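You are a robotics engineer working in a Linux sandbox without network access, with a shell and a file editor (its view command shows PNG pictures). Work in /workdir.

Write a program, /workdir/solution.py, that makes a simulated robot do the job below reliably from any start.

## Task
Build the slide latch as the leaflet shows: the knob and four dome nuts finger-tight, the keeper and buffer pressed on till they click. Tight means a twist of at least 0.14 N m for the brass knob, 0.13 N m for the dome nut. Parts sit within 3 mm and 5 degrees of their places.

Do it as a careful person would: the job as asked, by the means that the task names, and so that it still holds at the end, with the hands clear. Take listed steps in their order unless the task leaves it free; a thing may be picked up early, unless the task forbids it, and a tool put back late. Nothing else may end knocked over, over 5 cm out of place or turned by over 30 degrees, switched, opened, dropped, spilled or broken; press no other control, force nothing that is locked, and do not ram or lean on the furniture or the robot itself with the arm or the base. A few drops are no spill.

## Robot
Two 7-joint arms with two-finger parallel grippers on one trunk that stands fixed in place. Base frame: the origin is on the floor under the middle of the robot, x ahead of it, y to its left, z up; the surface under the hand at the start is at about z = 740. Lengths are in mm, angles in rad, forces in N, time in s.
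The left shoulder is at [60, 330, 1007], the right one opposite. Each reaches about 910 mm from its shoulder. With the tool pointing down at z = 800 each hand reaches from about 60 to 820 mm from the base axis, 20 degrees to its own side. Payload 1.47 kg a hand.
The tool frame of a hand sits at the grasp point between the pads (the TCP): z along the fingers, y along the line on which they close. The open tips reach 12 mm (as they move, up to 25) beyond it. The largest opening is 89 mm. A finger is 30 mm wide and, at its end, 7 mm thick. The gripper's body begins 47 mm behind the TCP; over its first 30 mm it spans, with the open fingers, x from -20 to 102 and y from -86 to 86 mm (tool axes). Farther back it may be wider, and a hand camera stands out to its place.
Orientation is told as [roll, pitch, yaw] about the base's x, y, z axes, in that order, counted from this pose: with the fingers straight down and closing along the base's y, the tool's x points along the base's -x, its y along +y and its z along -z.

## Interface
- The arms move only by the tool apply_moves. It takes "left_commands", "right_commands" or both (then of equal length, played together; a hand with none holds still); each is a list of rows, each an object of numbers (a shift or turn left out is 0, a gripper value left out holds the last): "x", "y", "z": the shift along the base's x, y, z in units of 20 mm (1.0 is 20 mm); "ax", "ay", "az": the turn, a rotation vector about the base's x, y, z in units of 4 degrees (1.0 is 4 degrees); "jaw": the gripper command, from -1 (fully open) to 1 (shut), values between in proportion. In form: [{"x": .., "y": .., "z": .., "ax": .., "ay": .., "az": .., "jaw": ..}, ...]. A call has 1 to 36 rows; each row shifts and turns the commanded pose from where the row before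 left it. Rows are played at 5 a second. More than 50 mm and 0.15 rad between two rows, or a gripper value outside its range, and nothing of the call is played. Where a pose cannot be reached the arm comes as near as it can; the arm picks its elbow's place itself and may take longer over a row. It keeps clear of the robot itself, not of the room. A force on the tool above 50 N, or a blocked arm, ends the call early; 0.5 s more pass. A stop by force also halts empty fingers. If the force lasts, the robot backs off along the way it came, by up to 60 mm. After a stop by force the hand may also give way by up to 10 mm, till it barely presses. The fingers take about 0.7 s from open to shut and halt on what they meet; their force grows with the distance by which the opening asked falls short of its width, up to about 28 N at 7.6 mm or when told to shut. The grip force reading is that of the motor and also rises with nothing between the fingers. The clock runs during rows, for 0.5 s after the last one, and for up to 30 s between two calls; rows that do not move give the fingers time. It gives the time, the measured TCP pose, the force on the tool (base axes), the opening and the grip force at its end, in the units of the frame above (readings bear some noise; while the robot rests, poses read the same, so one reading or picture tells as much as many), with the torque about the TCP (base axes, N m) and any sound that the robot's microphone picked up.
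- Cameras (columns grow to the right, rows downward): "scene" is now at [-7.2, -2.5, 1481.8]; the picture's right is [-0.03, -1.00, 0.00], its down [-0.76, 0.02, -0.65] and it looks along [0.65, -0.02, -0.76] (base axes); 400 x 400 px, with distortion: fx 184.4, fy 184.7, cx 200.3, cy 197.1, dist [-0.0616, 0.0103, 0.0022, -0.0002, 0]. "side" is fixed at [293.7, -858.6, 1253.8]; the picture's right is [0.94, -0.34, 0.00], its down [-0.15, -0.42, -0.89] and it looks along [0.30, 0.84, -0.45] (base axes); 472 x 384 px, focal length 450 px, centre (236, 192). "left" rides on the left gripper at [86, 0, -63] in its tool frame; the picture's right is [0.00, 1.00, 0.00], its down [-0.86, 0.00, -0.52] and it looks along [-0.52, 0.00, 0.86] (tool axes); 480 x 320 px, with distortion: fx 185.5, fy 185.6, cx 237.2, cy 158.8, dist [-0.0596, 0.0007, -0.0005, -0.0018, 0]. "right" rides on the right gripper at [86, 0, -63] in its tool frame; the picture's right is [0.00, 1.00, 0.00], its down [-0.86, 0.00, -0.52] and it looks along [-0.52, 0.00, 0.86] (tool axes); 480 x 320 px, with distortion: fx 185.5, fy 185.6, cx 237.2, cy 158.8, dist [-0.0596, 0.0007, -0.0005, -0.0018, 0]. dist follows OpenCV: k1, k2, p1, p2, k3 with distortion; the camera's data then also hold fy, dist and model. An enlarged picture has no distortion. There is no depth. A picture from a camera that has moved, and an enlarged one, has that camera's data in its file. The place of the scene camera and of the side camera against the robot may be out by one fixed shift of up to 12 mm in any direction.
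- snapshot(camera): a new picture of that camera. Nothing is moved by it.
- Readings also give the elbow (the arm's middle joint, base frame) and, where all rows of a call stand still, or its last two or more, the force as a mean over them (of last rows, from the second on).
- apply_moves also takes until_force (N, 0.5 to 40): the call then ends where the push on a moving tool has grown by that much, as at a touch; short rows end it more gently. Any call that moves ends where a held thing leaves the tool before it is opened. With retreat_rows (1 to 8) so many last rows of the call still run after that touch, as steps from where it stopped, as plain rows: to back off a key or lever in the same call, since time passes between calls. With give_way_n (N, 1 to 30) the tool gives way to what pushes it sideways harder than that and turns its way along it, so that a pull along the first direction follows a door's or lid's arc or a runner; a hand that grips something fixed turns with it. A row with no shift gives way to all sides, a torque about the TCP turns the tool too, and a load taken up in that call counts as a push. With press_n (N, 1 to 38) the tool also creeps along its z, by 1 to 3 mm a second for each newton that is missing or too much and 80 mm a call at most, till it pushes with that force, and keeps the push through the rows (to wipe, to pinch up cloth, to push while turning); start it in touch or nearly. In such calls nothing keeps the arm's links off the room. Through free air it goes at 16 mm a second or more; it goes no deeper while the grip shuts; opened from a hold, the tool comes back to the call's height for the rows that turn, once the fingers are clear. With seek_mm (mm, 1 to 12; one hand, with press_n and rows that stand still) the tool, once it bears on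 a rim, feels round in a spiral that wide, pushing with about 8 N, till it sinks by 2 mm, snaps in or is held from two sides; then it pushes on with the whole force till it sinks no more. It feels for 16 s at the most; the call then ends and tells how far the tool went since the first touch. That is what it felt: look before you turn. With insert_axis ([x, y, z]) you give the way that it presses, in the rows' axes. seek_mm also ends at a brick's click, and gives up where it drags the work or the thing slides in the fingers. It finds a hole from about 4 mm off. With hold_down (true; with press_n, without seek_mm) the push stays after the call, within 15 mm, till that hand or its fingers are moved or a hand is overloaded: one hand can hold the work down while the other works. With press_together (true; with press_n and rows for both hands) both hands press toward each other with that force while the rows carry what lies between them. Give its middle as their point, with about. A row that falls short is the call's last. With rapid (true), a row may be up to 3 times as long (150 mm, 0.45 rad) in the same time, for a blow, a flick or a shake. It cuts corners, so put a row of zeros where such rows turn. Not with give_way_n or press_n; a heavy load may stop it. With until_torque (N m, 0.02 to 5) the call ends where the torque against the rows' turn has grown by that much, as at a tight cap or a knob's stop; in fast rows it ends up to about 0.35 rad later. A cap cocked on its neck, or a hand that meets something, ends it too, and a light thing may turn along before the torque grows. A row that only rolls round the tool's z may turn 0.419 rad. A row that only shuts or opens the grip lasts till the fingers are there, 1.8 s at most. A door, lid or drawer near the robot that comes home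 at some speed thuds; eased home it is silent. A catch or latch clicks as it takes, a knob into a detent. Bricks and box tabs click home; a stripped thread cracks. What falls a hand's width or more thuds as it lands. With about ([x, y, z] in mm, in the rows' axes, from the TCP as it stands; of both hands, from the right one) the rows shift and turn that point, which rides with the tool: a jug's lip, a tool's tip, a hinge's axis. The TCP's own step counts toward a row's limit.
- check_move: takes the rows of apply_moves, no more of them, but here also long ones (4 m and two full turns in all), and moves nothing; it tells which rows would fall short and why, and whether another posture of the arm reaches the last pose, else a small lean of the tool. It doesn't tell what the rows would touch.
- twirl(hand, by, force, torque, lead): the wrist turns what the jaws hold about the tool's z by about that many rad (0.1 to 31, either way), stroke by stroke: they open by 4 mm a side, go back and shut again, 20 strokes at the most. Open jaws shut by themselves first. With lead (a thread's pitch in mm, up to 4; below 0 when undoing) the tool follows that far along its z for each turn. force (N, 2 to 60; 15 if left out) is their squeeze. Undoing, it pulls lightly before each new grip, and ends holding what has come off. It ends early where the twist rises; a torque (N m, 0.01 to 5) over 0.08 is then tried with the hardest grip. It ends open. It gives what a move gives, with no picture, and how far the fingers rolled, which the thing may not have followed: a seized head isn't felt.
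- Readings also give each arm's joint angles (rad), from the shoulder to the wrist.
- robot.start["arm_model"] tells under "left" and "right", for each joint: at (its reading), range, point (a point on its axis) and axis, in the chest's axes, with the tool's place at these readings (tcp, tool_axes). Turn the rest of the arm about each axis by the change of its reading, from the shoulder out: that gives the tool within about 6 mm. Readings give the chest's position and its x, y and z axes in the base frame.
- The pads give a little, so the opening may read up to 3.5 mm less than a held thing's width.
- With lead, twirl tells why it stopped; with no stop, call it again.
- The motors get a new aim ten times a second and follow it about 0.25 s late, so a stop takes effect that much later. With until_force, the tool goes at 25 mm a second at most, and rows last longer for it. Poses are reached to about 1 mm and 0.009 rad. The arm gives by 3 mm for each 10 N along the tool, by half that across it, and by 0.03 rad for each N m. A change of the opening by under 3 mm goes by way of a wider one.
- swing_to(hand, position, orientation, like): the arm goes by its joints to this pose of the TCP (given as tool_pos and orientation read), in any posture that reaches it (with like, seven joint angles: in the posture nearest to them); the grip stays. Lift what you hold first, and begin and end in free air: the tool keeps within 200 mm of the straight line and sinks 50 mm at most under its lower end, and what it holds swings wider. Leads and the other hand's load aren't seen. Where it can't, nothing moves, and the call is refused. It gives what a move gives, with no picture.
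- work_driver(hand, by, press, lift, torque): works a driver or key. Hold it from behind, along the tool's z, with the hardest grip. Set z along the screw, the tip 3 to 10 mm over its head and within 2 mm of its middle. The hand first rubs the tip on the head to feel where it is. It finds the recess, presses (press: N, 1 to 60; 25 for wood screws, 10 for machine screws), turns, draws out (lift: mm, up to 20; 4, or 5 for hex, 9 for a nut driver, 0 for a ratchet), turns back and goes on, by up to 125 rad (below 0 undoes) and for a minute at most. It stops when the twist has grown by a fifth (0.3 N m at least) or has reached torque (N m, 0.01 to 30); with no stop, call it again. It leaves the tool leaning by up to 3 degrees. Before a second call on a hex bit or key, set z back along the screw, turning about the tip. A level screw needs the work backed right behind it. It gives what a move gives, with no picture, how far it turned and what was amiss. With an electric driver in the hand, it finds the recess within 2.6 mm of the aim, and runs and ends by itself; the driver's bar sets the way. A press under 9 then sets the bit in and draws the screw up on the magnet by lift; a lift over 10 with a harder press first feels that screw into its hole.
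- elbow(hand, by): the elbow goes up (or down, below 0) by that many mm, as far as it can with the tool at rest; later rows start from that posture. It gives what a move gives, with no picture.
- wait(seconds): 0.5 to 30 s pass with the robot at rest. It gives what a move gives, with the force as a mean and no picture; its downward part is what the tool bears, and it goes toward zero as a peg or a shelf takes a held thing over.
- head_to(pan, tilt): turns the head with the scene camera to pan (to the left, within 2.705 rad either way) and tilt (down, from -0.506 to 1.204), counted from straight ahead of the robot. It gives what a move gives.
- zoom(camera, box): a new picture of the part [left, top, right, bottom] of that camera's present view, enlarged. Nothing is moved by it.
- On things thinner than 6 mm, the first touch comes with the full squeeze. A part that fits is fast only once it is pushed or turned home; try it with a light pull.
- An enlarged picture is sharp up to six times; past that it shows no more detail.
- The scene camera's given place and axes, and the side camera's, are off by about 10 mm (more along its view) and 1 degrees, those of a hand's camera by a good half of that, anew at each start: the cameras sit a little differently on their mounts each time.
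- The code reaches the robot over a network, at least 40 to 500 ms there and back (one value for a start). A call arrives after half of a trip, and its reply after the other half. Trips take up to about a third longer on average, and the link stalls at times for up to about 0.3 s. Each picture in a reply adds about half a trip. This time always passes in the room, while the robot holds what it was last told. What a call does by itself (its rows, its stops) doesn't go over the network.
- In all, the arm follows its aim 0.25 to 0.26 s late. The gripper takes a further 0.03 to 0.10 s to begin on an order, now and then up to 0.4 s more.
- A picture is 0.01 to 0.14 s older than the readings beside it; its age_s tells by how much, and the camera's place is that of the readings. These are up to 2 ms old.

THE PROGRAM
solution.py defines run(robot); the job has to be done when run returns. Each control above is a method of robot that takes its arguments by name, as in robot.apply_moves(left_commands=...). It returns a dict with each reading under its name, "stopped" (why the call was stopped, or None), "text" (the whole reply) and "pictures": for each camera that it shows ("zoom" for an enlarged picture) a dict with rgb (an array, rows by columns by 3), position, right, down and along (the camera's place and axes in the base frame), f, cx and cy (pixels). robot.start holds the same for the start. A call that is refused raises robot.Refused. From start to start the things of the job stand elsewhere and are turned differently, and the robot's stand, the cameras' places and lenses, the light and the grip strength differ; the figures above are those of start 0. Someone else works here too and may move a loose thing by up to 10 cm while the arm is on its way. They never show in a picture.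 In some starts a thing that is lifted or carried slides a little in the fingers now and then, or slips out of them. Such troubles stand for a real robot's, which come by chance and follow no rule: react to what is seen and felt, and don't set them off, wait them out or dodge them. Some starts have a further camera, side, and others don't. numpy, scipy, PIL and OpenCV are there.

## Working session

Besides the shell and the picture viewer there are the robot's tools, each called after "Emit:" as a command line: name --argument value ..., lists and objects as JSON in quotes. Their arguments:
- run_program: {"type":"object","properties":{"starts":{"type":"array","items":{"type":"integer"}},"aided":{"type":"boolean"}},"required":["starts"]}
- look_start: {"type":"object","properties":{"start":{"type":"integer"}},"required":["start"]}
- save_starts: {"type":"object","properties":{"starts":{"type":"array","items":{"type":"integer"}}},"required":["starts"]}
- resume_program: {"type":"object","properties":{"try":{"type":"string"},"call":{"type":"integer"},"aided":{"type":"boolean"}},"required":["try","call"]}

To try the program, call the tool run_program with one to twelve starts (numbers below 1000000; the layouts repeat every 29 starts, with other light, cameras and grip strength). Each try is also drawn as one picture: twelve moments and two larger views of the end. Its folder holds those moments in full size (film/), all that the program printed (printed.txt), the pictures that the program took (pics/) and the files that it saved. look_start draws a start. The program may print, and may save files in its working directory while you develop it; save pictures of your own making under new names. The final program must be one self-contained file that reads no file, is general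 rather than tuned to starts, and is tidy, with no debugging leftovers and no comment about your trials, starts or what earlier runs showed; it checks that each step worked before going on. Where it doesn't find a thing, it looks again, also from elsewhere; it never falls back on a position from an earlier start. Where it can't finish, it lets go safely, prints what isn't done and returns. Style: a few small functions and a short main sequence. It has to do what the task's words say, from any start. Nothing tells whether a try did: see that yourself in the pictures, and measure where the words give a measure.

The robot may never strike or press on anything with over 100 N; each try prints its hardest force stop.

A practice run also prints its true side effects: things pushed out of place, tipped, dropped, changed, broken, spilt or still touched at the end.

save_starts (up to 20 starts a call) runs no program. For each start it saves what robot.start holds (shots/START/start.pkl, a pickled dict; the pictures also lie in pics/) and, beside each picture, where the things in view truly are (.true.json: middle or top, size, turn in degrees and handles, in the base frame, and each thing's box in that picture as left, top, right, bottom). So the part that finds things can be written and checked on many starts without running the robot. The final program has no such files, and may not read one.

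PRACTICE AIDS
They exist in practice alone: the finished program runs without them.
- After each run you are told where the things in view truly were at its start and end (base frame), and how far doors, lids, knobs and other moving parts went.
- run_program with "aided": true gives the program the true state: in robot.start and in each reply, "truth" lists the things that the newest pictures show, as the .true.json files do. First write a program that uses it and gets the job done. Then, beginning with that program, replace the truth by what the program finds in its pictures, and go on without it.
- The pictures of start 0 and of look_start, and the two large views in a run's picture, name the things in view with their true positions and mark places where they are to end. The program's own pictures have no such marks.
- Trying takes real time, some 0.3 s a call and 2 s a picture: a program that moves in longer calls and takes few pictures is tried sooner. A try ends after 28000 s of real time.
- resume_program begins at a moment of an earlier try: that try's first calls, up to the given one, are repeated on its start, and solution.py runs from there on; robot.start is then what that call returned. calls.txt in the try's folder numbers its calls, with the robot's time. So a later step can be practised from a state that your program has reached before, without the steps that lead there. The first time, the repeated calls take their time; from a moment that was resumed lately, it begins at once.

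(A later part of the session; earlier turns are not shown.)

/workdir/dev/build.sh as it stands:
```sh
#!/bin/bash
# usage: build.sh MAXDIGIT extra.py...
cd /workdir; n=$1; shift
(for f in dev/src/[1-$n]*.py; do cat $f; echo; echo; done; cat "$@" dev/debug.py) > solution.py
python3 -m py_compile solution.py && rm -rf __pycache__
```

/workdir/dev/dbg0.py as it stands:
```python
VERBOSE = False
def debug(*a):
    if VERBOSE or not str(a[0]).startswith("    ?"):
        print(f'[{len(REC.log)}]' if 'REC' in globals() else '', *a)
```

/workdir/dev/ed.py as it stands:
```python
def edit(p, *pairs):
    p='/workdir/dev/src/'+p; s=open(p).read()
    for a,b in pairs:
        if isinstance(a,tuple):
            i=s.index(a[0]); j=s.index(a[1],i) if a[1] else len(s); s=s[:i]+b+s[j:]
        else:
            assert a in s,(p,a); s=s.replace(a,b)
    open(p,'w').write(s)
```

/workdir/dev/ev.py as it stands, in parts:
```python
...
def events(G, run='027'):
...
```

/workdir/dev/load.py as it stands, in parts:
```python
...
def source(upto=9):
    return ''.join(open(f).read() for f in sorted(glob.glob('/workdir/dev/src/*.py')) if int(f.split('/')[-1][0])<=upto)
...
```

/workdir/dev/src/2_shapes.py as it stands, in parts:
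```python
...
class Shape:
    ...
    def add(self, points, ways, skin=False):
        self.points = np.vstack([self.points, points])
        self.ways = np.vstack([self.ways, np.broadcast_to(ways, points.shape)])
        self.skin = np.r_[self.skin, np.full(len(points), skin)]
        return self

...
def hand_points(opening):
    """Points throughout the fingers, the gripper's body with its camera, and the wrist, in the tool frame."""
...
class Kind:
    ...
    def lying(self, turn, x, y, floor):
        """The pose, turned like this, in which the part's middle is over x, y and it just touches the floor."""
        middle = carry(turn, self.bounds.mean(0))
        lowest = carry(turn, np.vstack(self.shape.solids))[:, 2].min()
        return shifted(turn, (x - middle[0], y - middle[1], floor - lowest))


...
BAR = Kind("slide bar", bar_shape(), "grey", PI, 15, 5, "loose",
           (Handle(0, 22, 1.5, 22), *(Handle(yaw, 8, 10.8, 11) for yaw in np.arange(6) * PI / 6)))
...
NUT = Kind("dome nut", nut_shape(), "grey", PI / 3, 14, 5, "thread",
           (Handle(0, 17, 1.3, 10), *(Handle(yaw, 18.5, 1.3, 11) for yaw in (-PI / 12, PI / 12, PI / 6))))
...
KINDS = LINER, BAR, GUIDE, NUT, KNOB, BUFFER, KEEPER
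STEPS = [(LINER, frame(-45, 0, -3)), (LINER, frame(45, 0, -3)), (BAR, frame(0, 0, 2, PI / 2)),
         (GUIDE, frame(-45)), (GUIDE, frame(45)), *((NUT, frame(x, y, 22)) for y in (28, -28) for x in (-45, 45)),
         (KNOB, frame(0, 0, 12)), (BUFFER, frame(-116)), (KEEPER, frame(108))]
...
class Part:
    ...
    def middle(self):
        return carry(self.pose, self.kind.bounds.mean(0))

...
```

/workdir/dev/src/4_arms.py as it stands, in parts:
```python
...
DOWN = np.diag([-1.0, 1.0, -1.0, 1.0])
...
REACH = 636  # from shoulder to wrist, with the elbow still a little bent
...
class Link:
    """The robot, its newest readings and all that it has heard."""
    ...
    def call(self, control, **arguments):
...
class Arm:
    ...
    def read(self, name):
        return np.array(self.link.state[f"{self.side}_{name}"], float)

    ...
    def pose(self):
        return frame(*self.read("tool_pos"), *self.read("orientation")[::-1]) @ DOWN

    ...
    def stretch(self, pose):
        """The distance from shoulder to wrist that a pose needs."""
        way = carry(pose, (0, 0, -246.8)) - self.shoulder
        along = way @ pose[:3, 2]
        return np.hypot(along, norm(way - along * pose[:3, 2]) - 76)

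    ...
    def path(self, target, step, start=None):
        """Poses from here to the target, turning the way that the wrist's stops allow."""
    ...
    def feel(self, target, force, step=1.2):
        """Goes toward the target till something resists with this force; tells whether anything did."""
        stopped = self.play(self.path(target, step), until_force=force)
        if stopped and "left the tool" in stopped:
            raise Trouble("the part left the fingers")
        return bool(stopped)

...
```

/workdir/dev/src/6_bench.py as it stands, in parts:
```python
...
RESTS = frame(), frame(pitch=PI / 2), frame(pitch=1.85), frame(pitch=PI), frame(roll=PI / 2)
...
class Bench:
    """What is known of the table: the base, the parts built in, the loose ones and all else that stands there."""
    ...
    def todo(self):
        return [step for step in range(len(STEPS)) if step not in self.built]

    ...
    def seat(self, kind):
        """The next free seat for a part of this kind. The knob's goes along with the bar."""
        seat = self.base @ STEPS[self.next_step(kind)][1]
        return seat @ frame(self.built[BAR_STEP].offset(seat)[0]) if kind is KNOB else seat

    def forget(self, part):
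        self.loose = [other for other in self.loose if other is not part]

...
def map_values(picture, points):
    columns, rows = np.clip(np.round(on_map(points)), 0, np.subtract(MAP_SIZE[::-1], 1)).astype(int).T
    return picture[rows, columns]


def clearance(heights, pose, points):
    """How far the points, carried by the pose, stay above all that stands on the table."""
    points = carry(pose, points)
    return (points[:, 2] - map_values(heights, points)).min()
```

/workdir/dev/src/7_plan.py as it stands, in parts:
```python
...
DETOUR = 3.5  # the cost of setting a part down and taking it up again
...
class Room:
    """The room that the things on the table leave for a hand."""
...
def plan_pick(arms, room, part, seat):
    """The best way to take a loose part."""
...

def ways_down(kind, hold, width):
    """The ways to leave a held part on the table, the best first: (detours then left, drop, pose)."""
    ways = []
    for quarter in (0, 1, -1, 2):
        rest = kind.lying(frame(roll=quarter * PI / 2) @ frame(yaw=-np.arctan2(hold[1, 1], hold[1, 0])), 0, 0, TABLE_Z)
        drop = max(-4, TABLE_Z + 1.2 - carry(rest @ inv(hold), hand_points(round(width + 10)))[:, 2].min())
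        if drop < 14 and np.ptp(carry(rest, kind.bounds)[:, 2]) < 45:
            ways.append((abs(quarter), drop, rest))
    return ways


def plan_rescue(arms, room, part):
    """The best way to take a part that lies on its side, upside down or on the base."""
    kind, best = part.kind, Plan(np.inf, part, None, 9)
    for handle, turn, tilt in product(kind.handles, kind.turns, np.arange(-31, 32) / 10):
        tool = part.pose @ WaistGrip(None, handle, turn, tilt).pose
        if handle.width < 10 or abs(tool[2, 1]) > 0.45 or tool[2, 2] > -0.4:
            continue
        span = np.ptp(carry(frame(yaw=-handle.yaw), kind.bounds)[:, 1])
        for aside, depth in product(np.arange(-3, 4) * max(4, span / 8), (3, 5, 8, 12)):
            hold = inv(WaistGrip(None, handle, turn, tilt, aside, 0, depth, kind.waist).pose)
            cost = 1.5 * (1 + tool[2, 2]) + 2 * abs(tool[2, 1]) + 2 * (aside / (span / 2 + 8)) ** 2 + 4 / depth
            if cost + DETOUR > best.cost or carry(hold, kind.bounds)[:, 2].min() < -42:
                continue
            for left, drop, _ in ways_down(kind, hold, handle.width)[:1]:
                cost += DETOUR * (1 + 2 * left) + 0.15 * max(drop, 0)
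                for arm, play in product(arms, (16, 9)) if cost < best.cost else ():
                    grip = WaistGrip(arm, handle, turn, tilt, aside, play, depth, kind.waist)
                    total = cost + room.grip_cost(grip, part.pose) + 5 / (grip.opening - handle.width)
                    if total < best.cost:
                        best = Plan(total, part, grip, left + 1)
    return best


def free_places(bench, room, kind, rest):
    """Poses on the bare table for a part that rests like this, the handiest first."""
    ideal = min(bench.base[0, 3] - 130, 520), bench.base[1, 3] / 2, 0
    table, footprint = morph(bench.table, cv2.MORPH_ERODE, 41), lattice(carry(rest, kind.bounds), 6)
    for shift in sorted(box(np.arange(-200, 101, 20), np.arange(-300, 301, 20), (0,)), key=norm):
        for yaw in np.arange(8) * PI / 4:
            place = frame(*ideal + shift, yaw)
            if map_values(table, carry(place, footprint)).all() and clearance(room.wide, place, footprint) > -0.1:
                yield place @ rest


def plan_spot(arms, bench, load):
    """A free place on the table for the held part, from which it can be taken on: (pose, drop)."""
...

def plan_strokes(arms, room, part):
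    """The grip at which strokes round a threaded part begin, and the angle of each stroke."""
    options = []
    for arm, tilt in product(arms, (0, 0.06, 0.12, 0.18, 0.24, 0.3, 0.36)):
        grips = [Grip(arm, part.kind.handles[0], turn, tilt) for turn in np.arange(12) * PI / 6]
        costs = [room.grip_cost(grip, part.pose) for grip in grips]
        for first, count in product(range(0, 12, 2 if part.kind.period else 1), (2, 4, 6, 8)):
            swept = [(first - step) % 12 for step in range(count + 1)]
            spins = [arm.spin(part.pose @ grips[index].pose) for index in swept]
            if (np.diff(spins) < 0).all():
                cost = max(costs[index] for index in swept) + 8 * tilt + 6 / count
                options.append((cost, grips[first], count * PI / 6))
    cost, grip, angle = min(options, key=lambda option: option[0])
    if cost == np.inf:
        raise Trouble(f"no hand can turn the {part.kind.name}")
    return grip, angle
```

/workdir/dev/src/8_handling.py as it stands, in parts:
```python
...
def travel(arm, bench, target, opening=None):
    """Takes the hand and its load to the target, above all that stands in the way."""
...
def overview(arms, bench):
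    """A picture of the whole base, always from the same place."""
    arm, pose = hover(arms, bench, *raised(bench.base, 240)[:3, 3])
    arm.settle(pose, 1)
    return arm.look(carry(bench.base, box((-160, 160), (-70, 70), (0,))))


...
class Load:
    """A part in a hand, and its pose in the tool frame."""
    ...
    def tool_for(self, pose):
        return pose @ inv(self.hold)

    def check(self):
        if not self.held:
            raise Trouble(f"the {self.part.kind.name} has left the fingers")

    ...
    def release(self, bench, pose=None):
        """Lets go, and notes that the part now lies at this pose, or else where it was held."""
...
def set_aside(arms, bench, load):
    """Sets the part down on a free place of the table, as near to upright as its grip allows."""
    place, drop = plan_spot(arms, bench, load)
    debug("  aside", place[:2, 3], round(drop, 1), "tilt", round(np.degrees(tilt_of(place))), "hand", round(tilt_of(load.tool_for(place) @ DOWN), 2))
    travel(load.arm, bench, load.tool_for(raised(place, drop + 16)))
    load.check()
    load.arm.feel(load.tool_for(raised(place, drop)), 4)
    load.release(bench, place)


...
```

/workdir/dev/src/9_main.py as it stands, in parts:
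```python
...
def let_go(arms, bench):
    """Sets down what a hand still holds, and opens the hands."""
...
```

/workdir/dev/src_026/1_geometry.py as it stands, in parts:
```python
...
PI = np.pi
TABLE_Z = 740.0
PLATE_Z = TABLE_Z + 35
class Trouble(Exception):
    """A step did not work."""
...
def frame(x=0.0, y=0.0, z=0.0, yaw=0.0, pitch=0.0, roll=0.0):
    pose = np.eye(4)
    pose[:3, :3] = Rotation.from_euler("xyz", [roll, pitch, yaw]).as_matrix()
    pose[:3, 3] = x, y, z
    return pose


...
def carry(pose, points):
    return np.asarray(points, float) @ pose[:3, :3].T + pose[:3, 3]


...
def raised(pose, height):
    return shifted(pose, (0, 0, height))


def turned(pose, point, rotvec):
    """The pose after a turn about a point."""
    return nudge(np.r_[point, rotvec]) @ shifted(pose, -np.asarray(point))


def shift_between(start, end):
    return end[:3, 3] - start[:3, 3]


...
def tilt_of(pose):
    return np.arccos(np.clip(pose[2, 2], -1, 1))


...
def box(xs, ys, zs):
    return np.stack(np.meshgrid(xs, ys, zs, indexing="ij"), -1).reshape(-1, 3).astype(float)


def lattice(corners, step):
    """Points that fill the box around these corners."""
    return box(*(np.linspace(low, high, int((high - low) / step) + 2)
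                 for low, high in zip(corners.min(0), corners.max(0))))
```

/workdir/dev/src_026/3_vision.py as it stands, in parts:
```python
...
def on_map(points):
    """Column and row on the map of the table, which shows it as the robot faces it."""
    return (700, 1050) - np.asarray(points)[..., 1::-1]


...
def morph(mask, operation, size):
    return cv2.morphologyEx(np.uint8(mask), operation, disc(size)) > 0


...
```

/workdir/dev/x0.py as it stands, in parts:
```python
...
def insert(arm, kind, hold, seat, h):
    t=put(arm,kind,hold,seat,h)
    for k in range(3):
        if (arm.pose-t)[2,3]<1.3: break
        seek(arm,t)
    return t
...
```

```bash
cd /workdir; cat > dev/t_rescue.py <<'E'
import sys,time; sys.path.insert(0,'/workdir/dev')
from load import *
exec(source(9)); exec(open('/workdir/dev/dbg0.py').read())
class Fake: start={}
arms=Link(Fake()).arms
rng=np.random.default_rng(int(sys.argv[1]))
for kind in KINDS:
  for name,rest in zip(('up','pitch90','pitch106','down','roll90'),RESTS):
    if np.ptp(carry(rest,kind.bounds)[:,2])>45 or name=='up' or (name=='pitch106' and kind is not NUT): continue
    for rep in range(int(sys.argv[2])):
        base=frame(rng.choice([525,625,725]),rng.choice([-130,-30,20]),PLATE_Z,-PI/2); B=Bench(base)
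        B.table[on_map([820,0])[1]:on_map([300,0])[1],150:1250]=True
        k=[i for i,s in enumerate(STEPS) if s[0] is kind][0]
        for i in range(k): B.built[i]=Part(STEPS[i][0],base@STEPS[i][1])
        while True:
            x,y=rng.uniform(380,780),rng.uniform(-330,300)
            if abs(x-base[0,3])>60+kind.size/2 or abs(y-base[1,3])>155+kind.size/2: break
        part=Part(kind,kind.lying(frame(yaw=rng.uniform(-PI,PI))@rest,x,y,TABLE_Z)); B.add(part)
        s=f"{kind.name} {name} at {x:.0f},{y:.0f}:"; t=time.time()
        try:
          for i in range(5):
            p=plan_pick(arms,Room(B,part),part,B.seat(kind)); g=p.grip
            if g is None: s+=' NO GRIP'; break
            tool=part.pose@g.pose
            s+=f" [{g.arm.side[0]} w{g.handle.width} hand {tilt_of(tool@DOWN):.2f} d{getattr(g,'depth','-')} a{g.aside:.0f} c{p.cost:.1f} det{p.detours}"
            if not p.detours: s+=']'; break
            B.forget(part); L=Load(g.arm,part,inv(g.pose),g.handle.width,1)
            place,drop=plan_spot(arms,B,L); s+=f" -> tilt {np.degrees(tilt_of(place)):.0f} hand {tilt_of(L.tool_for(place)@DOWN):.2f} drop {drop:.1f}]"
            part.pose=place; B.add(part)
        except Trouble as e: s+=f' TROUBLE {e}'
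        print(s,f'{time.time()-t:.0f}s',flush=True)
E
timeout 550 python3 dev/t_rescue.py 1 2
```

```text
liner pitch90 at 760,-239: [r w31 hand 0.97 d3 a12 c8.2 det1 -> tilt 0 hand 0.60 drop 10.4] [l w24 hand 0.00 d- a0 c0.5 det0] 1s
liner pitch90 at 549,191: [l w31 hand 0.47 d5 a4 c5.8 det1 -> tilt 0 hand 1.10 drop 5.0] [r w24 hand 0.00 d- a0 c0.3 det0] 1s
liner down at 391,145: [l w31 hand 0.44 d3 a0 c13.0 det2 -> tilt 90 hand 1.13 drop 3.8] [l w31 hand 0.37 d3 a4 c7.6 det1 -> tilt 0 hand 1.20 drop 9.7] [r w24 hand 0.00 d- a0 c0.5 det0] 3s
liner down at 561,-246: [r w31 hand 0.44 d3 a0 c13.1 det2 -> tilt 90 hand 1.13 drop 3.8] [r w31 hand 0.47 d5 a4 c5.9 det1 -> tilt 0 hand 1.10 drop 5.0] [r w24 hand 0.06 d- a0 c0.9 det0] 4s
liner roll90 at 485,143: [l w24 hand 0.97 d5 a0 c6.3 det1 -> tilt 0 hand 0.60 drop 5.5] [r w24 hand 0.06 d- a0 c0.9 det0] 1s
liner roll90 at 772,276: [l w24 hand 0.13 d12 a0 c11.4 det2 -> tilt 90 hand 0.13 drop -0.8] [r w24 hand 0.47 d5 a8 c5.5 det1 -> tilt 0 hand 1.10 drop 1.6] [l w24 hand 0.00 d- a0 c0.5 det0] 3s
slide bar pitch90 at 768,-5: NO GRIP 0s
slide bar pitch90 at 747,-305: NO GRIP 0s
slide bar down at 405,74: [r w22 hand 0.04 d8 a0 c18.4 det3 -> tilt 180 hand 0.04 drop -1.1] [r w22 hand 0.04 d8 a0 c18.3 det3 -> tilt 180 hand 0.04 drop -1.1] [r w22 hand 0.04 d8 a0 c18.3 det3 -> tilt 180 hand 0.04 drop -1.1] [r w22 hand 0.04 d8 a0 c18.3 det3 -> tilt 180 hand 0.04 drop -1.1] [r w22 hand 0.04 d8 a0 c18.3 det3 -> tilt 180 hand 0.04 drop -1.1] 67s
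slide bar down at 681,-237: [r w22 hand 0.34 d12 a21 c18.4 det3 -> tilt 180 hand 0.34 drop -0.5] [r w22 hand 0.04 d8 a0 c18.4 det3 -> tilt 180 hand 0.04 drop -1.1] [r w22 hand 0.04 d8 a0 c18.4 det3 -> tilt 180 hand 0.04 drop -1.1] [r w22 hand 0.04 d8 a0 c18.4 det3 -> tilt 180 hand 0.04 drop -1.1] [r w22 hand 0.04 d8 a0 c18.4 det3 -> tilt 180 hand 0.04 drop -1.1] 69s
guide pitch90 at 695,-209: [r w80 hand 0.47 d8 a0 c5.5 det1 -> tilt 0 hand 1.10 drop 2.0] [l w24 hand 0.00 d- a0 c0.4 det0] 1s
guide pitch90 at 413,209: [r w80 hand 0.47 d8 a0 c5.9 det1 -> tilt 0 hand 1.10 drop 2.0] [r w24 hand 0.00 d- a0 c0.5 det0] 1s
guide down at 569,-157: [r w80 hand 1.04 d3 a8 c13.6 det2 -> tilt 90 hand 0.53 drop 0.8] [l w80 hand 0.47 d8 a0 c5.3 det1 -> tilt 0 hand 1.10 drop 2.0] [l w24 hand 0.06 d- a0 c1.0 det0] 3s
guide down at 668,196: [l w80 hand 0.44 d3 a0 c13.8 det2 -> tilt 90 hand 1.13 drop 5.2] [r w80 hand 0.47 d8 a0 c5.4 det1 -> tilt 0 hand 1.10 drop 2.0] [l w24 hand 0.18 d- a0 c1.3 det0] 4s
dome nut pitch90 at 636,177: [l w18.5 hand 1.07 d5 a8 c7.4 det1 -> tilt 0 hand 0.50 drop 11.5] [r w17 hand 0.00 d- a0 c0.4 det0] 2s
dome nut pitch90 at 573,234: [l w18.5 hand 0.57 d3 a-4 c8.0 det1 -> tilt 0 hand 1.00 drop 13.8] [r w17 hand 0.18 d- a0 c1.2 det0] 2s
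dome nut pitch106 at 390,94: [l w18.5 hand 0.15 d5 a0 c11.6 det2 -> tilt 90 hand 0.13 drop -0.7] [l w18.5 hand 0.57 d3 a-4 c8.0 det1 -> tilt 0 hand 1.00 drop 13.8] [l w17 hand 0.00 d- a0 c0.5 det0] 7s
dome nut pitch106 at 478,154: [l w18.5 hand 0.15 d5 a0 c11.8 det2 -> tilt 90 hand 0.13 drop -0.7] [r w18.5 hand 0.57 d3 a-4 c8.0 det1 -> tilt 0 hand 1.00 drop 13.8] [l w17 hand 0.18 d- a0 c1.2 det0] 7s
dome nut down at 405,190: [l w17 hand 0.44 d5 a4 c12.5 det2 -> tilt 90 hand 1.13 drop 3.4] [l w17 hand 0.47 d3 a0 c7.3 det1 -> tilt 0 hand 1.10 drop 10.9] [l w17 hand 0.18 d- a0 c1.2 det0] 11s
dome nut down at 451,-80: [l w18.5 hand 0.44 d5 a4 c13.1 det2 -> tilt 90 hand 1.13 drop 4.7] [l w18.5 hand 0.57 d3 a-4 c7.9 det1 -> tilt 0 hand 1.00 drop 13.8] [r w17 hand 0.00 d- a0 c0.3 det0] 21s
dome nut roll90 at 548,-263: [r w17 hand 0.03 d8 a-8 c12.0 det2 -> tilt 90 hand 0.03 drop -0.1] [r w17 hand 0.47 d3 a0 c7.2 det1 -> tilt 0 hand 1.10 drop 10.9] [r w17 hand 0.00 d- a0 c0.4 det0] 6s
dome nut roll90 at 552,216: [l w17 hand 0.47 d3 a0 c7.2 det1 -> tilt 0 hand 1.10 drop 10.9] [l w17 hand 0.30 d- a0 c1.5 det0] 2s
knob pitch90 at 459,298: [l w30 hand 0.37 d12 a-4 c4.6 det1 -> tilt 0 hand 1.20 drop -0.2] [l w30 hand 0.00 d- a0 c0.3 det0] 1s
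knob pitch90 at 409,-168: [r w30 hand 0.37 d12 a-4 c4.5 det1 -> tilt 0 hand 1.20 drop -0.2] [r w30 hand 0.00 d- a0 c0.3 det0] 1s
knob down at 431,-93: [r w30 hand 0.44 d5 a0 c12.5 det2 -> tilt 90 hand 1.13 drop 1.6] [l w30 hand 0.17 d8 a12 c5.7 det1 -> tilt 0 hand 1.40 drop 5.2] [l w30 hand 0.00 d- a0 c0.3 det0] 7s
knob down at 716,128: [l w30 hand 0.44 d3 a4 c13.0 det2 -> tilt 180 hand 0.44 drop 1.0] [r w30 hand 0.44 d5 a0 c12.3 det2 -> tilt 180 hand 0.44 drop 1.1] [r w30 hand 0.44 d5 a0 c12.3 det2 -> tilt 180 hand 0.44 drop 1.1] [r w30 hand 0.44 d5 a0 c12.3 det2 -> tilt 180 hand 0.44 drop 1.1] [r w30 hand 0.44 d5 a0 c12.3 det2 -> tilt 180 hand 0.44 drop 1.1] 40s
knob roll90 at 527,-261: [r w30 hand 0.87 d8 a4 c5.0 det1 -> tilt 0 hand 0.70 drop -2.4] [r w30 hand 0.00 d- a0 c0.3 det0] 1s
knob roll90 at 506,-133: [r w30 hand 0.37 d8 a0 c4.7 det1 -> tilt 0 hand 1.20 drop -4.0] [r w30 hand 0.00 d- a0 c0.3 det0] 1s
buffer pitch90 at 690,168: [l w20 hand 0.47 d3 a0 c6.9 det1 -> tilt 0 hand 1.10 drop 7.3] [l w20 hand 0.00 d- a0 c0.3 det0] 1s
buffer pitch90 at 580,-281: [r w20 hand 0.47 d3 a0 c6.6 det1 -> tilt 0 hand 1.10 drop 7.3] [l w20 hand 0.00 d- a0 c0.7 det0] 1s
buffer down at 433,-11: [r w20 hand 0.44 d3 a0 c13.3 det2 -> tilt 180 hand 0.44 drop 1.1] [r w20 hand 0.44 d3 a0 c13.4 det2 -> tilt 180 hand 0.44 drop 1.1] [r w20 hand 0.44 d3 a0 c13.4 det2 -> tilt 180 hand 0.44 drop 1.1] [r w20 hand 0.44 d3 a0 c13.4 det2 -> tilt 180 hand 0.44 drop 1.1] [r w20 hand 0.44 d3 a0 c13.4 det2 -> tilt 180 hand 0.44 drop 1.1] 39s
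buffer down at 440,278: [l w20 hand 0.44 d3 a0 c13.3 det2 -> tilt 180 hand 0.44 drop 1.1] [r w20 hand 0.44 d3 a0 c13.4 det2 -> tilt 90 hand 1.13 drop 5.9] [r w20 hand 0.47 d3 a0 c6.7 det1 -> tilt 0 hand 1.10 drop 7.3] [r w20 hand 0.18 d- a0 c1.1 det0] 14s
buffer roll90 at 537,-184: [r w20 hand 0.47 d3 a0 c6.6 det1 -> tilt 0 hand 1.10 drop 7.3] [r w20 hand 0.18 d- a0 c1.1 det0] 1s
buffer roll90 at 770,64: [l w20 hand 0.33 d5 a0 c12.0 det2 -> tilt 90 hand 0.33 drop 0.5] [r w20 hand 0.47 d3 a0 c6.7 det1 -> tilt 0 hand 1.10 drop 7.3] [l w20 hand 0.00 d- a0 c0.4 det0] 2s
keeper pitch90 at 504,-81: [r w70 hand 0.47 d12 a4 c4.9 det1 -> tilt 0 hand 1.10 drop -0.2] [r w34 hand 0.00 d- a0 c0.4 det0] 1s
keeper pitch90 at 775,148: [l w70 hand 0.33 d12 a0 c11.5 det2 -> tilt 90 hand 0.33 drop -2.8] [r w70 hand 0.47 d12 a4 c4.6 det1 -> tilt 0 hand 1.10 drop -0.2] [r w34 hand 0.00 d- a0 c0.6 det0] 2s
keeper down at 532,-90: [r w70 hand 1.04 d8 a8 c12.4 det2 -> tilt 90 hand 0.53 drop 0.0] [l w70 hand 0.47 d12 a4 c4.7 det1 -> tilt 0 hand 1.10 drop -0.2] [r w34 hand 0.00 d- a0 c0.6 det0] 3s
keeper down at 577,282: [l w70 hand 0.44 d5 a0 c12.0 det2 -> tilt 90 hand 1.13 drop -0.5] [l w70 hand 0.47 d12 a4 c4.6 det1 -> tilt 0 hand 1.10 drop -0.2] [r w34 hand 0.00 d- a0 c0.3 det0] 4s
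```

```bash
cd /workdir; python3 - <<'E'
import sys; sys.path.insert(0,'/workdir/dev')
from ed import edit
edit('7_plan.py',
(("def ways_down(","def plan_rescue"),'''def ways_down(kind, hold, width):
    """The ways to leave a held part on the table, the best first: (cost, detours left, its pose, the tool's pose).

    Where the hand would touch the table, the part is let go a little above it, or leaning so that it falls back.
    """
    ways, square = [], frame(yaw=-np.arctan2(hold[1, 1], hold[1, 0]))
    for quarter, lean in product((0, 1, -1, 2), (0, 0.25, -0.25)):
        rest, held = (kind.lying(frame(roll=quarter * PI / 2 + more) @ square, 0, 0, TABLE_Z) for more in (0, lean))
        drop = max(-4, TABLE_Z + 1.2 - carry(held @ inv(hold), hand_points(round(width + 10)))[:, 2].min())
        if drop < 14 and np.ptp(carry(rest, kind.bounds)[:, 2]) < 45:
            cost = 2 * DETOUR * abs(quarter) + 0.15 * max(drop, 0) + 3 * abs(lean)
            ways.append((cost, abs(quarter), rest, raised(held @ inv(hold), drop)))
    return sorted(ways, key=lambda way: way[0])


'''),
('''            for left, drop, _ in ways_down(kind, hold, handle.width)[:1]:
                cost += DETOUR * (1 + 2 * left) + 0.15 * max(drop, 0)
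''','''            for onward, left, _, _ in ways_down(kind, hold, handle.width)[:1]:
                cost += DETOUR + onward
'''),
(("def free_places(","def plan_strokes"),'''def free_places(bench, room, part):
    """Turns and shifts that bring a part from the origin to a bare place of the table, the handiest first."""
    ideal = min(bench.base[0, 3] - 130, 520), bench.base[1, 3] / 2, 0
    table, footprint = morph(bench.table, cv2.MORPH_ERODE, 41), lattice(np.vstack(part.solids), 6)
    for shift in sorted(box(np.arange(-200, 101, 20), np.arange(-300, 301, 20), (0,)), key=norm):
        for yaw in np.arange(8) * PI / 4:
            place = frame(*ideal + shift, yaw)
            if map_values(table, carry(place, footprint)).all() and clearance(room.wide, place, footprint) > -0.1:
                yield place


def plan_spot(arms, bench, load):
    """A free place on the table for the held part, from which it can be taken on: (its pose, the tool's pose)."""
    room, kind, options = Room(bench), load.part.kind, []
    for _, left, rest, tool in ways_down(kind, load.hold, load.width):
        for place in free_places(bench, room, Part(kind, rest)):
            cost = room.cost(load.arm, place @ tool, load.width + 10)
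            if cost < min([option[0] for option in options], default=np.inf) - 0.1:
                further = plan_pick(arms, room, Part(kind, place @ rest), bench.seat(kind)).detours - left
                options.append((cost + DETOUR * max(further, 0), place @ rest, place @ tool))
                if options[-1][0] < 0.9 or len(options) > 30:
                    break
        if options:
            return min(options, key=lambda option: option[0])[1:]
    raise Trouble(f"there is no room to set the {kind.name} down")


'''))
edit('8_handling.py',
(("    place, drop = plan_spot","    load.release(bench, place)"),'''    place, tool = plan_spot(arms, bench, load)
    debug("  aside", place[:2, 3], "drop", round(Part(load.part.kind, tool @ load.hold).middle[2] - Part(load.part.kind, place).middle[2], 1), "tilt", round(np.degrees(tilt_of(place))), round(np.degrees(tilt_of(tool @ load.hold))), "hand", round(tilt_of(tool @ DOWN), 2))
    travel(load.arm, bench, raised(tool, 16))
    load.check()
    load.arm.feel(tool, 4)
'''))
E
sed -i 's/place,drop=plan_spot(arms,B,L); s+=.*/place,tl=plan_spot(arms,B,L); s+=f" -> tilt {np.degrees(tilt_of(place)):.0f}\/{np.degrees(tilt_of(tl@L.hold)):.0f} hand {tilt_of(tl@DOWN):.2f} drop {np.vstack(Part(kind,tl@L.hold).solids)[:,2].min()-TABLE_Z:.1f}]"/; s/^for kind in KINDS:/for kind in [k for k in KINDS if k is not BAR]:/' dev/t_rescue.py; timeout 550 python3 dev/t_rescue.py 1 1; python3 - <<'E'
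import pickle,glob,collections
D=collections.defaultdict(list)
for f in glob.glob('/workdir/runs/027*/events.pkl'):
    for e in pickle.load(open(f,'rb')): D[e['kind'],bool(e['on_base'])].append(e['truth']['tilt'])
for k in sorted(D): print(k,sorted(D[k]))
E
```

```text
liner pitch90 at 760,-239: [r w31 hand 0.77 d3 a0 c6.4 det1 -> tilt 0/14 hand 0.55 drop 0.4] [l w24 hand 0.00 d- a0 c0.5 det0] 2s
liner down at 549,191: [l w24 hand 0.24 d5 a0 c12.6 det2 -> tilt 90/104 hand 1.08 drop -0.3] [l w24 hand 0.17 d12 a8 c5.3 det1 -> tilt 0/14 hand 1.15 drop 0.8] [l w24 hand 0.00 d- a0 c0.5 det0] 11s
liner roll90 at 391,145: [l w24 hand 0.17 d12 a8 c5.3 det1 -> tilt 0/14 hand 1.15 drop 0.8] [l w24 hand 0.00 d- a0 c0.4 det0] 3s
guide pitch90 at 561,-246: [r w80 hand 0.47 d8 a0 c5.2 det1 -> tilt 0/0 hand 1.10 drop 2.0] [r w24 hand 0.06 d- a0 c0.9 det0] 2s
guide down at 485,143: [l w80 hand 0.24 d5 a4 c12.8 det2 -> tilt 90/104 hand 1.08 drop -1.4] [r w80 hand 0.47 d8 a0 c5.5 det1 -> tilt 0/0 hand 1.10 drop 2.0] [r w24 hand 0.06 d- a0 c0.9 det0] 6s
dome nut pitch90 at 772,276: [l w18.5 hand 0.26 d3 a4 c13.4 det2 -> tilt 90/90 hand 0.03 drop -4.0] [r w18.5 hand 0.17 d5 a8 c6.2 det1 -> tilt 0/14 hand 1.15 drop 2.4] [l w17 hand 0.00 d- a0 c0.5 det0] 15s
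dome nut pitch106 at 491,-229: [r w18.5 hand 1.15 d5 a8 c7.9 det1 -> tilt 0/14 hand 0.45 drop 8.6] [l w17 hand 0.00 d- a0 c0.3 det0] 5s
dome nut down at 426,63: [l w17 hand 0.44 d5 a4 c12.5 det2 -> tilt 90/90 hand 1.13 drop 3.4] [l w17 hand 0.17 d5 a4 c6.4 det1 -> tilt 0/14 hand 1.15 drop 6.0] [l w17 hand 0.00 d- a0 c0.5 det0] 29s
dome nut roll90 at 747,-305: [r w17 hand 0.17 d5 a8 c6.6 det1 -> tilt 0/14 hand 1.15 drop 2.4] [l w17 hand 0.00 d- a0 c0.5 det0] 4s
knob pitch90 at 405,74: [r w30 hand 0.37 d12 a-4 c4.6 det1 -> tilt 0/0 hand 1.20 drop -0.2] [r w30 hand 0.12 d- a0 c1.0 det0] 1s
knob down at 484,199: [l w30 hand 0.44 d5 a0 c12.1 det2 -> tilt 90/90 hand 1.13 drop 1.6] [l w30 hand 0.07 d5 a0 c5.4 det1 -> tilt 0/14 hand 1.25 drop -2.9] [r w30 hand 0.00 d- a0 c0.3 det0] 13s
knob roll90 at 681,-237: [r w30 hand 0.07 d12 a0 c5.0 det1 -> tilt 0/14 hand 1.25 drop -0.7] [r w30 hand 0.12 d- a0 c1.0 det0] 2s
buffer pitch90 at 695,-209: [r w20 hand 0.17 d5 a8 c6.2 det1 -> tilt 0/14 hand 1.15 drop -1.2] [l w20 hand 0.00 d- a0 c0.3 det0] 2s
buffer down at 413,209: [l w20 hand 0.24 d5 a4 c12.8 det2 -> tilt 90/104 hand 1.08 drop 1.8] [l w20 hand 0.17 d5 a8 c5.9 det1 -> tilt 0/14 hand 1.15 drop -1.2] [r w20 hand 0.00 d- a0 c0.4 det0] 14s
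buffer roll90 at 569,-157: [r w20 hand 0.17 d5 a8 c6.0 det1 -> tilt 0/14 hand 1.15 drop -1.2] [l w20 hand 0.00 d- a0 c0.6 det0] 2s
keeper pitch90 at 668,196: [l w70 hand 0.17 d12 a4 c5.2 det1 -> tilt 0/14 hand 1.15 drop -0.9] [r w34 hand 0.00 d- a0 c0.6 det0] 2s
keeper down at 636,177: [l w70 hand 0.24 d8 a0 c12.3 det2 -> tilt 90/104 hand 1.08 drop -1.5] [l w70 hand 0.17 d8 a0 c5.4 det1 -> tilt 0/14 hand 1.15 drop 1.3] [r w34 hand 0.00 d- a0 c0.3 det0] 7s
('buffer', False) [0, 0, 119, 180, 180]
('buffer', True) [1, 90]
('dome nut', False) [0, 0, 0, 0, 90, 90, 90, 90, 90, 90, 90, 90, 90, 101, 101, 102, 102, 103, 105, 110, 114]
('dome nut', True) [0, 0, 0, 0, 0, 0, 6, 90, 122]
('guide', False) [0, 90, 90, 156, 180, 180]
('guide', True) [90, 90, 90]
('keeper', False) [0, 0, 180]
('keeper', True) [3, 8, 36]
('knob', False) [86, 86, 86, 86, 86]
('knob', True) [0, 0, 0]
('liner', False) [0, 0]
('liner', True) [0, 10]
('slide bar', False) [0]
('slide bar', True) [0, 1, 7, 180]
```

```bash
cd /workdir; cat > dev/dbg1.py <<'E'
VERBOSE = True
_DBG = None
def debug(*a):
    global _DBG
    if _DBG is None: _DBG = open('debug.txt', 'w', buffering=1)
    print(f'[{len(REC.log)}]' if 'REC' in globals() else '', *a, file=_DBG)
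_print = print
def print(*a, **k):
    if 'file' in k: return _print(*a, **k)
    debug('!!', *a)
    if not str(a[0]).startswith('Trouble'): _print(*a, **k)
NAMES={'liner':'nylon liner','slide bar':'slide bar','guide':'bolt guide','dome nut':'dome nut','knob':'brass knob','buffer':'rubber buffer','keeper':'brass keeper'}
def truth():
    return next(r for n,_,r in REC.log[::-1] if n=='zoom').get('truth',[])
_examine = examine
def examine(arms, bench, part):
    import time
    t0 = time.time(); guess = part.middle
    found = _examine(arms, bench, part)
    T = [t for t in truth() if t['name'] == NAMES[part.kind.name]]
    if T:
        t = min(T, key=lambda t: norm(t['centre'] - part.middle))
        debug('    truth', t['centre'], 'tilt', t['tilt'], 'yaw', t['yaw'], 'guess', guess.round(), f'{time.time()-t0:.0f}s')
    return found
_assemble = assemble
def assemble(arms, bench):
    try:
        _assemble(arms, bench)
    finally:
        try:
            let_go(arms, bench); overview(arms, bench); T = truth(); bad = []
            for (kind, seat), z in zip(STEPS, (780,780,785,786,786,806,806,806,806,807,784,786)):
                p = (bench.base @ seat)[:2, 3]
                if not any(t['name'] == NAMES[kind.name] and norm(t['centre'][:2] - p) < 2.5 and abs(t['centre'][2] - z) < 1.6 and t['tilt'] < 4 for t in T): bad.append(kind.name)
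            print('RESULT', 'ok' if not bad else bad, 't', arms[0].link.state['clock'])
        except Trouble as e: print('RESULT unknown', e)
E
cat > dev/inject.py <<'E'
_play = Arm.play
_INJ = {}
def _inject_play(self, steps, **options):
    import sys
    f = sys._getframe(2)
    if not (self.load and not options and f.f_code.co_name == 'travel' and len(steps) > 2 and self.load.part.upright):
        return _play(self, steps, **options)
    bench = f.f_locals['bench']; kind = self.load.part.kind
    if 'rng' not in _INJ:
        s = REC.start; _INJ['rng'] = np.random.default_rng(int(abs(s['left_tool_pos'][0]*977+s['right_tool_pos'][1]*131)) + SEED)
    rng = _INJ['rng']; step = bench.todo[0]
    if step in _INJ: return _play(self, steps, **options)
    _INJ[step] = True
    if rng.random() > CHANCE[kind.name]: return _play(self, steps, **options)
    k = int(rng.integers(2, len(steps) + 1))
    _play(self, steps[:k])
    s = rng.choice(LEANS if kind is not BAR else [0, 0.15, -0.15])
    pts = np.vstack([hand_points(round(self.load.width + 14)), carry(self.load.hold, lattice(kind.bounds, 6))])
    t = turned(self.pose, self.load.pose[:3, 3], s * self.pose[:3, 1])
    if kind is BAR: t = turned(t, self.load.pose[:3, 3], rng.choice(BAR_ROLLS) * t[:3, 0])
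    H = Room(bench).wide
    while clearance(H, t, pts) < 8: t = raised(t, 3)
    if s or kind is BAR:
        if self.stretch(t) < REACH:
            _play(self, self.path(raised(self.pose, max(0, t[2, 3] - self.pose[2, 3]) + 1), 20)); _play(self, self.path(t, 20))
    v = shift_between(steps[k - 1], steps[k]) * (1, 1, 0) / 20 if k < len(steps) else np.zeros(3)
    row = dict(x=float(v[0]), y=float(v[1]), z=0.0)
    debug('INJECT', kind.name, self.load.pose[:3, 3].round(), 'lean', s)
    self.link.call('apply_moves', **{f'{self.side}_commands': [dict(row, jaw=1 - 2 * min(89, self.load.width + 16) / 89), row]})
    _play(self, self.path(raised(self.pose, 15), 20) + [0])
    return 'the held thing left the tool'
Arm.play = _inject_play
E
cat > dev/i1.py <<'E'
SEED = 1; LEANS = [0, 0, 0.5, 0.9, -0.45]; BAR_ROLLS = [0]
CHANCE = {'liner': 0.5, 'slide bar': 0.5, 'guide': 0.6, 'dome nut': 0.3, 'knob': 0.6, 'buffer': 0.6, 'keeper': 0.6}
E
dev/build.sh 9 dev/dbg1.py dev/i1.py dev/inject.py && echo ok
```

```text
ok
```

Emit:
run_program --starts '[58,59,60,61]' --aided true

```text
start 58: the program ran to its end; ended at 1247 s after 526 calls; force stops 0; side effects: none; picture: runs/028_start58/film.png
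truly, at the start (base frame, mm): nylon liner middle [495.0, -68.0, 748.0], turned -167.0 degrees; bolt guide middle [716.0, 259.0, 751.0], turned -80.0 degrees; nylon liner middle [610.0, 223.0, 748.0], turned -26.0 degrees; bolt guide middle [467.0, 253.0, 751.0], turned -43.0 degrees; slide bar middle [531.0, 64.0, 748.0], turned -3.0 degrees; brass knob middle [578.0, -161.0, 760.0], turned 136.0 degrees; dome nut middle [737.0, -402.0, 749.0], turned -113.0 degrees; dome nut middle [532.0, -271.0, 749.0], turned 36.0 degrees; dome nut middle [454.0, -375.0, 749.0], turned -82.0 degrees; dome nut middle [767.0, -38.0, 749.0], turned -167.0 degrees; brass keeper middle [634.0, -304.0, 751.0], turned -136.0 degrees; rubber buffer middle [500.0, -149.0, 749.0], turned 167.0 degrees; cracked wheel middle [595.0, 330.0, 751.0], turned -90.0 degrees; axle nut middle [670.0, 441.0, 826.0], turned -90.0 degrees
truly, at the end (base frame, mm): nylon liner middle [674.0, -35.0, 780.0], turned 90.0 degrees; bolt guide middle [716.0, 259.0, 751.0], turned -80.0 degrees; nylon liner middle [675.0, -125.0, 780.0], turned -91.0 degrees; bolt guide middle [467.0, 253.0, 751.0], turned -43.0 degrees; slide bar middle [496.0, -38.0, 751.0], turned 45.0 degrees; brass knob middle [578.0, -161.0, 760.0], turned 136.0 degrees; dome nut middle [737.0, -402.0, 749.0], turned -113.0 degrees; dome nut middle [532.0, -271.0, 749.0], turned 36.0 degrees; dome nut middle [454.0, -375.0, 749.0], turned -82.0 degrees; dome nut middle [767.0, -38.0, 749.0], turned -167.0 degrees; brass keeper middle [634.0, -304.0, 751.0], turned -136.0 degrees; rubber buffer middle [500.0, -149.0, 749.0], turned 167.0 degrees; combination spanner middle [510.0, 495.0, 757.0], turned -90.0 degrees; spanner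 rest middle [510.0, 495.0, 747.0], turned -90.0 degrees; axle nut middle [670.0, 505.0, 826.0], turned -90.0 degrees; axle nut middle [670.0, 441.0, 826.0], turned -90.0 degrees
RESULT ['slide bar', 'guide', 'guide', 'dome nut', 'dome nut', 'dome nut', 'dome nut', 'knob', 'buffer', 'keeper'] t 1239.7
Stopped, since the slide bar could not be fitted. Not fitted: slide bar, guide, guide, dome nut, dome nut, dome nut, dome nut, knob, buffer, keeper.
calls 526 pictures 132 real s 1562

start 59: the program ran to its end; ended at 2100 s after 951 calls; force stops 0; side effects: none; picture: runs/028_start59/film.png
truly, at the start (base frame, mm): nylon liner middle [601.0, -123.0, 748.0], turned 74.0 degrees; bolt guide middle [770.0, 158.0, 751.0], turned -180.0 degrees; nylon liner middle [694.0, 179.0, 748.0], turned -161.0 degrees; bolt guide middle [467.0, 164.0, 751.0], turned 172.0 degrees; slide bar middle [561.0, 37.0, 748.0], turned 41.0 degrees; brass knob middle [464.0, -324.0, 760.0], turned -23.0 degrees; dome nut middle [566.0, -293.0, 749.0], turned 80.0 degrees; dome nut middle [771.0, -137.0, 749.0], turned -28.0 degrees; dome nut middle [527.0, -95.0, 749.0], turned -97.0 degrees; dome nut middle [566.0, -198.0, 749.0], turned 157.0 degrees; brass keeper middle [756.0, -347.0, 751.0], turned 109.0 degrees; rubber buffer middle [613.0, 250.0, 749.0], turned 4.0 degrees; cracked wheel middle [595.0, 330.0, 751.0], turned -90.0 degrees
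truly, at the end (base frame, mm): nylon liner middle [674.0, -125.0, 780.0], turned -90.0 degrees; bolt guide middle [675.0, -125.0, 786.0], turned -91.0 degrees; nylon liner middle [675.0, -35.0, 780.0], turned -90.0 degrees; bolt guide middle [674.0, -34.0, 786.0], turned 90.0 degrees; slide bar middle [675.0, -80.0, 785.0], turned 89.0 degrees; brass knob middle [675.0, -80.0, 807.0], turned 48.0 degrees; dome nut middle [703.0, -35.0, 806.0], turned -136.0 degrees; dome nut middle [647.0, -125.0, 806.0], turned 104.0 degrees; dome nut middle [647.0, -35.0, 806.0], turned 7.0 degrees; dome nut middle [703.0, -125.0, 806.0], turned -76.0 degrees; brass keeper middle [675.0, -188.0, 786.0], turned 90.0 degrees; rubber buffer middle [675.0, 36.0, 784.0], turned -140.0 degrees; combination spanner middle [510.0, 495.0, 757.0], turned -90.0 degrees; spanner rest middle [510.0, 495.0, 747.0], turned -90.0 degrees; axle nut middle [670.0, 505.0, 826.0], turned -90.0 degrees; axle nut middle [670.0, 441.0, 826.0], turned -90.0 degrees
RESULT ok t 2094.4
calls 951 pictures 170 real s 2180

start 60: the program ran to its end; ended at 2224 s after 923 calls; force stops 0; side effects: none; picture: runs/028_start60/film.png
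truly, at the start (base frame, mm): nylon liner middle [498.0, -185.0, 748.0], turned -69.0 degrees; bolt guide middle [598.0, 157.0, 751.0], turned 73.0 degrees; nylon liner middle [492.0, 84.0, 748.0], turned 67.0 degrees; bolt guide middle [729.0, 297.0, 751.0], turned -17.0 degrees; slide bar middle [480.0, 232.0, 748.0], turned 99.0 degrees; brass knob middle [746.0, -33.0, 760.0], turned -78.0 degrees; dome nut middle [522.0, -294.0, 749.0], turned 81.0 degrees; dome nut middle [579.0, -131.0, 749.0], turned -59.0 degrees; dome nut middle [714.0, -315.0, 749.0], turned -118.0 degrees; dome nut middle [584.0, 18.0, 749.0], turned 110.0 degrees; brass keeper middle [621.0, -243.0, 751.0], turned 105.0 degrees; rubber buffer middle [715.0, 149.0, 749.0], turned -90.0 degrees
truly, at the end (base frame, mm): nylon liner middle [674.0, -74.0, 780.0], turned -90.0 degrees; bolt guide middle [675.0, 15.0, 786.0], turned 90.0 degrees; nylon liner middle [675.0, 15.0, 780.0], turned 89.0 degrees; bolt guide middle [675.0, -75.0, 786.0], turned 90.0 degrees; slide bar middle [675.0, -31.0, 785.0], turned 89.0 degrees; brass knob middle [675.0, -31.0, 807.0], turned -3.0 degrees; dome nut middle [703.0, -75.0, 806.0], turned -133.0 degrees; dome nut middle [647.0, 15.0, 806.0], turned 73.0 degrees; dome nut middle [647.0, -75.0, 806.0], turned -23.0 degrees; dome nut middle [703.0, 15.0, 806.0], turned -106.0 degrees; brass keeper middle [675.0, -138.0, 786.0], turned 90.0 degrees; rubber buffer middle [675.0, 86.0, 784.0], turned -60.0 degrees; combination spanner middle [510.0, 545.0, 757.0], turned -90.0 degrees; spanner rest middle [510.0, 545.0, 747.0], turned -90.0 degrees; cracked wheel middle [595.0, 380.0, 751.0], turned -90.0 degrees; axle nut middle [670.0, 491.0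, 826.0], turned -90.0 degrees
RESULT ok t 2216.5
calls 923 pictures 164 real s 2163

start 61: the program ran to its end; ended at 1493 s after 717 calls; force stops 0; side effects: none; picture: runs/028_start61/film.png
truly, at the start (base frame, mm): nylon liner middle [283.0, -10.0, 748.0], turned -103.0 degrees; bolt guide middle [502.0, 120.0, 751.0], turned -165.0 degrees; nylon liner middle [373.0, -33.0, 748.0], turned 70.0 degrees; bolt guide middle [605.0, 89.0, 751.0], turned -12.0 degrees; slide bar middle [332.0, -175.0, 748.0], turned -98.0 degrees; brass knob middle [495.0, -291.0, 760.0], turned 24.0 degrees; dome nut middle [623.0, -8.0, 749.0], turned -162.0 degrees; dome nut middle [264.0, -271.0, 749.0], turned -40.0 degrees; dome nut middle [619.0, -283.0, 749.0], turned -44.0 degrees; dome nut middle [427.0, -124.0, 749.0], turned 176.0 degrees; brass keeper middle [411.0, 58.0, 751.0], turned 132.0 degrees; rubber buffer middle [439.0, -199.0, 749.0], turned -105.0 degrees; cracked wheel middle [445.0, 330.0, 751.0], turned -90.0 degrees; axle nut middle [520.0, 441.0, 826.0], turned -90.0 degrees; leaflet middle [769.0, -78.0, 873.0], turned -89.0 degrees; cheek plate middle [520.0, 473.0, 818.0], turned -90.0 degrees
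truly, at the end (base frame, mm): nylon liner middle [525.0, -125.0, 780.0], turned -90.0 degrees; bolt guide middle [525.0, -35.0, 786.0], turned -91.0 degrees; nylon liner middle [525.0, -36.0, 780.0], turned 90.0 degrees; bolt guide middle [525.0, -124.0, 786.0], turned -90.0 degrees; slide bar middle [525.0, -80.0, 785.0], turned -90.0 degrees; brass knob middle [495.0, -291.0, 760.0], turned 24.0 degrees; dome nut middle [657.0, 63.0, 748.0], turned -81.0 degrees; dome nut middle [497.0, -35.0, 806.0], turned 108.0 degrees; dome nut middle [553.0, -125.0, 806.0], turned -135.0 degrees; dome nut middle [553.0, -35.0, 806.0], turned -71.0 degrees; brass keeper middle [411.0, 58.0, 751.0], turned 132.0 degrees; rubber buffer middle [439.0, -199.0, 749.0], turned -105.0 degrees; combination spanner middle [360.0, 495.0, 757.0], turned -90.0 degrees; spanner rest middle [360.0, 495.0, 747.0], turned -90.0 degrees; axle nut middle [520.0, 505.0, 826.0], turned -90.0 degrees; axle nut middle [520.0, 441.0, 826.0], turned -90.0 degrees
RESULT ['dome nut', 'knob', 'buffer', 'keeper'] t 1487.6
Stopped, since the dome nut could not be fitted. Not fitted: dome nut, knob, buffer, keeper.
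calls 717 pictures 141 real s 1714
```

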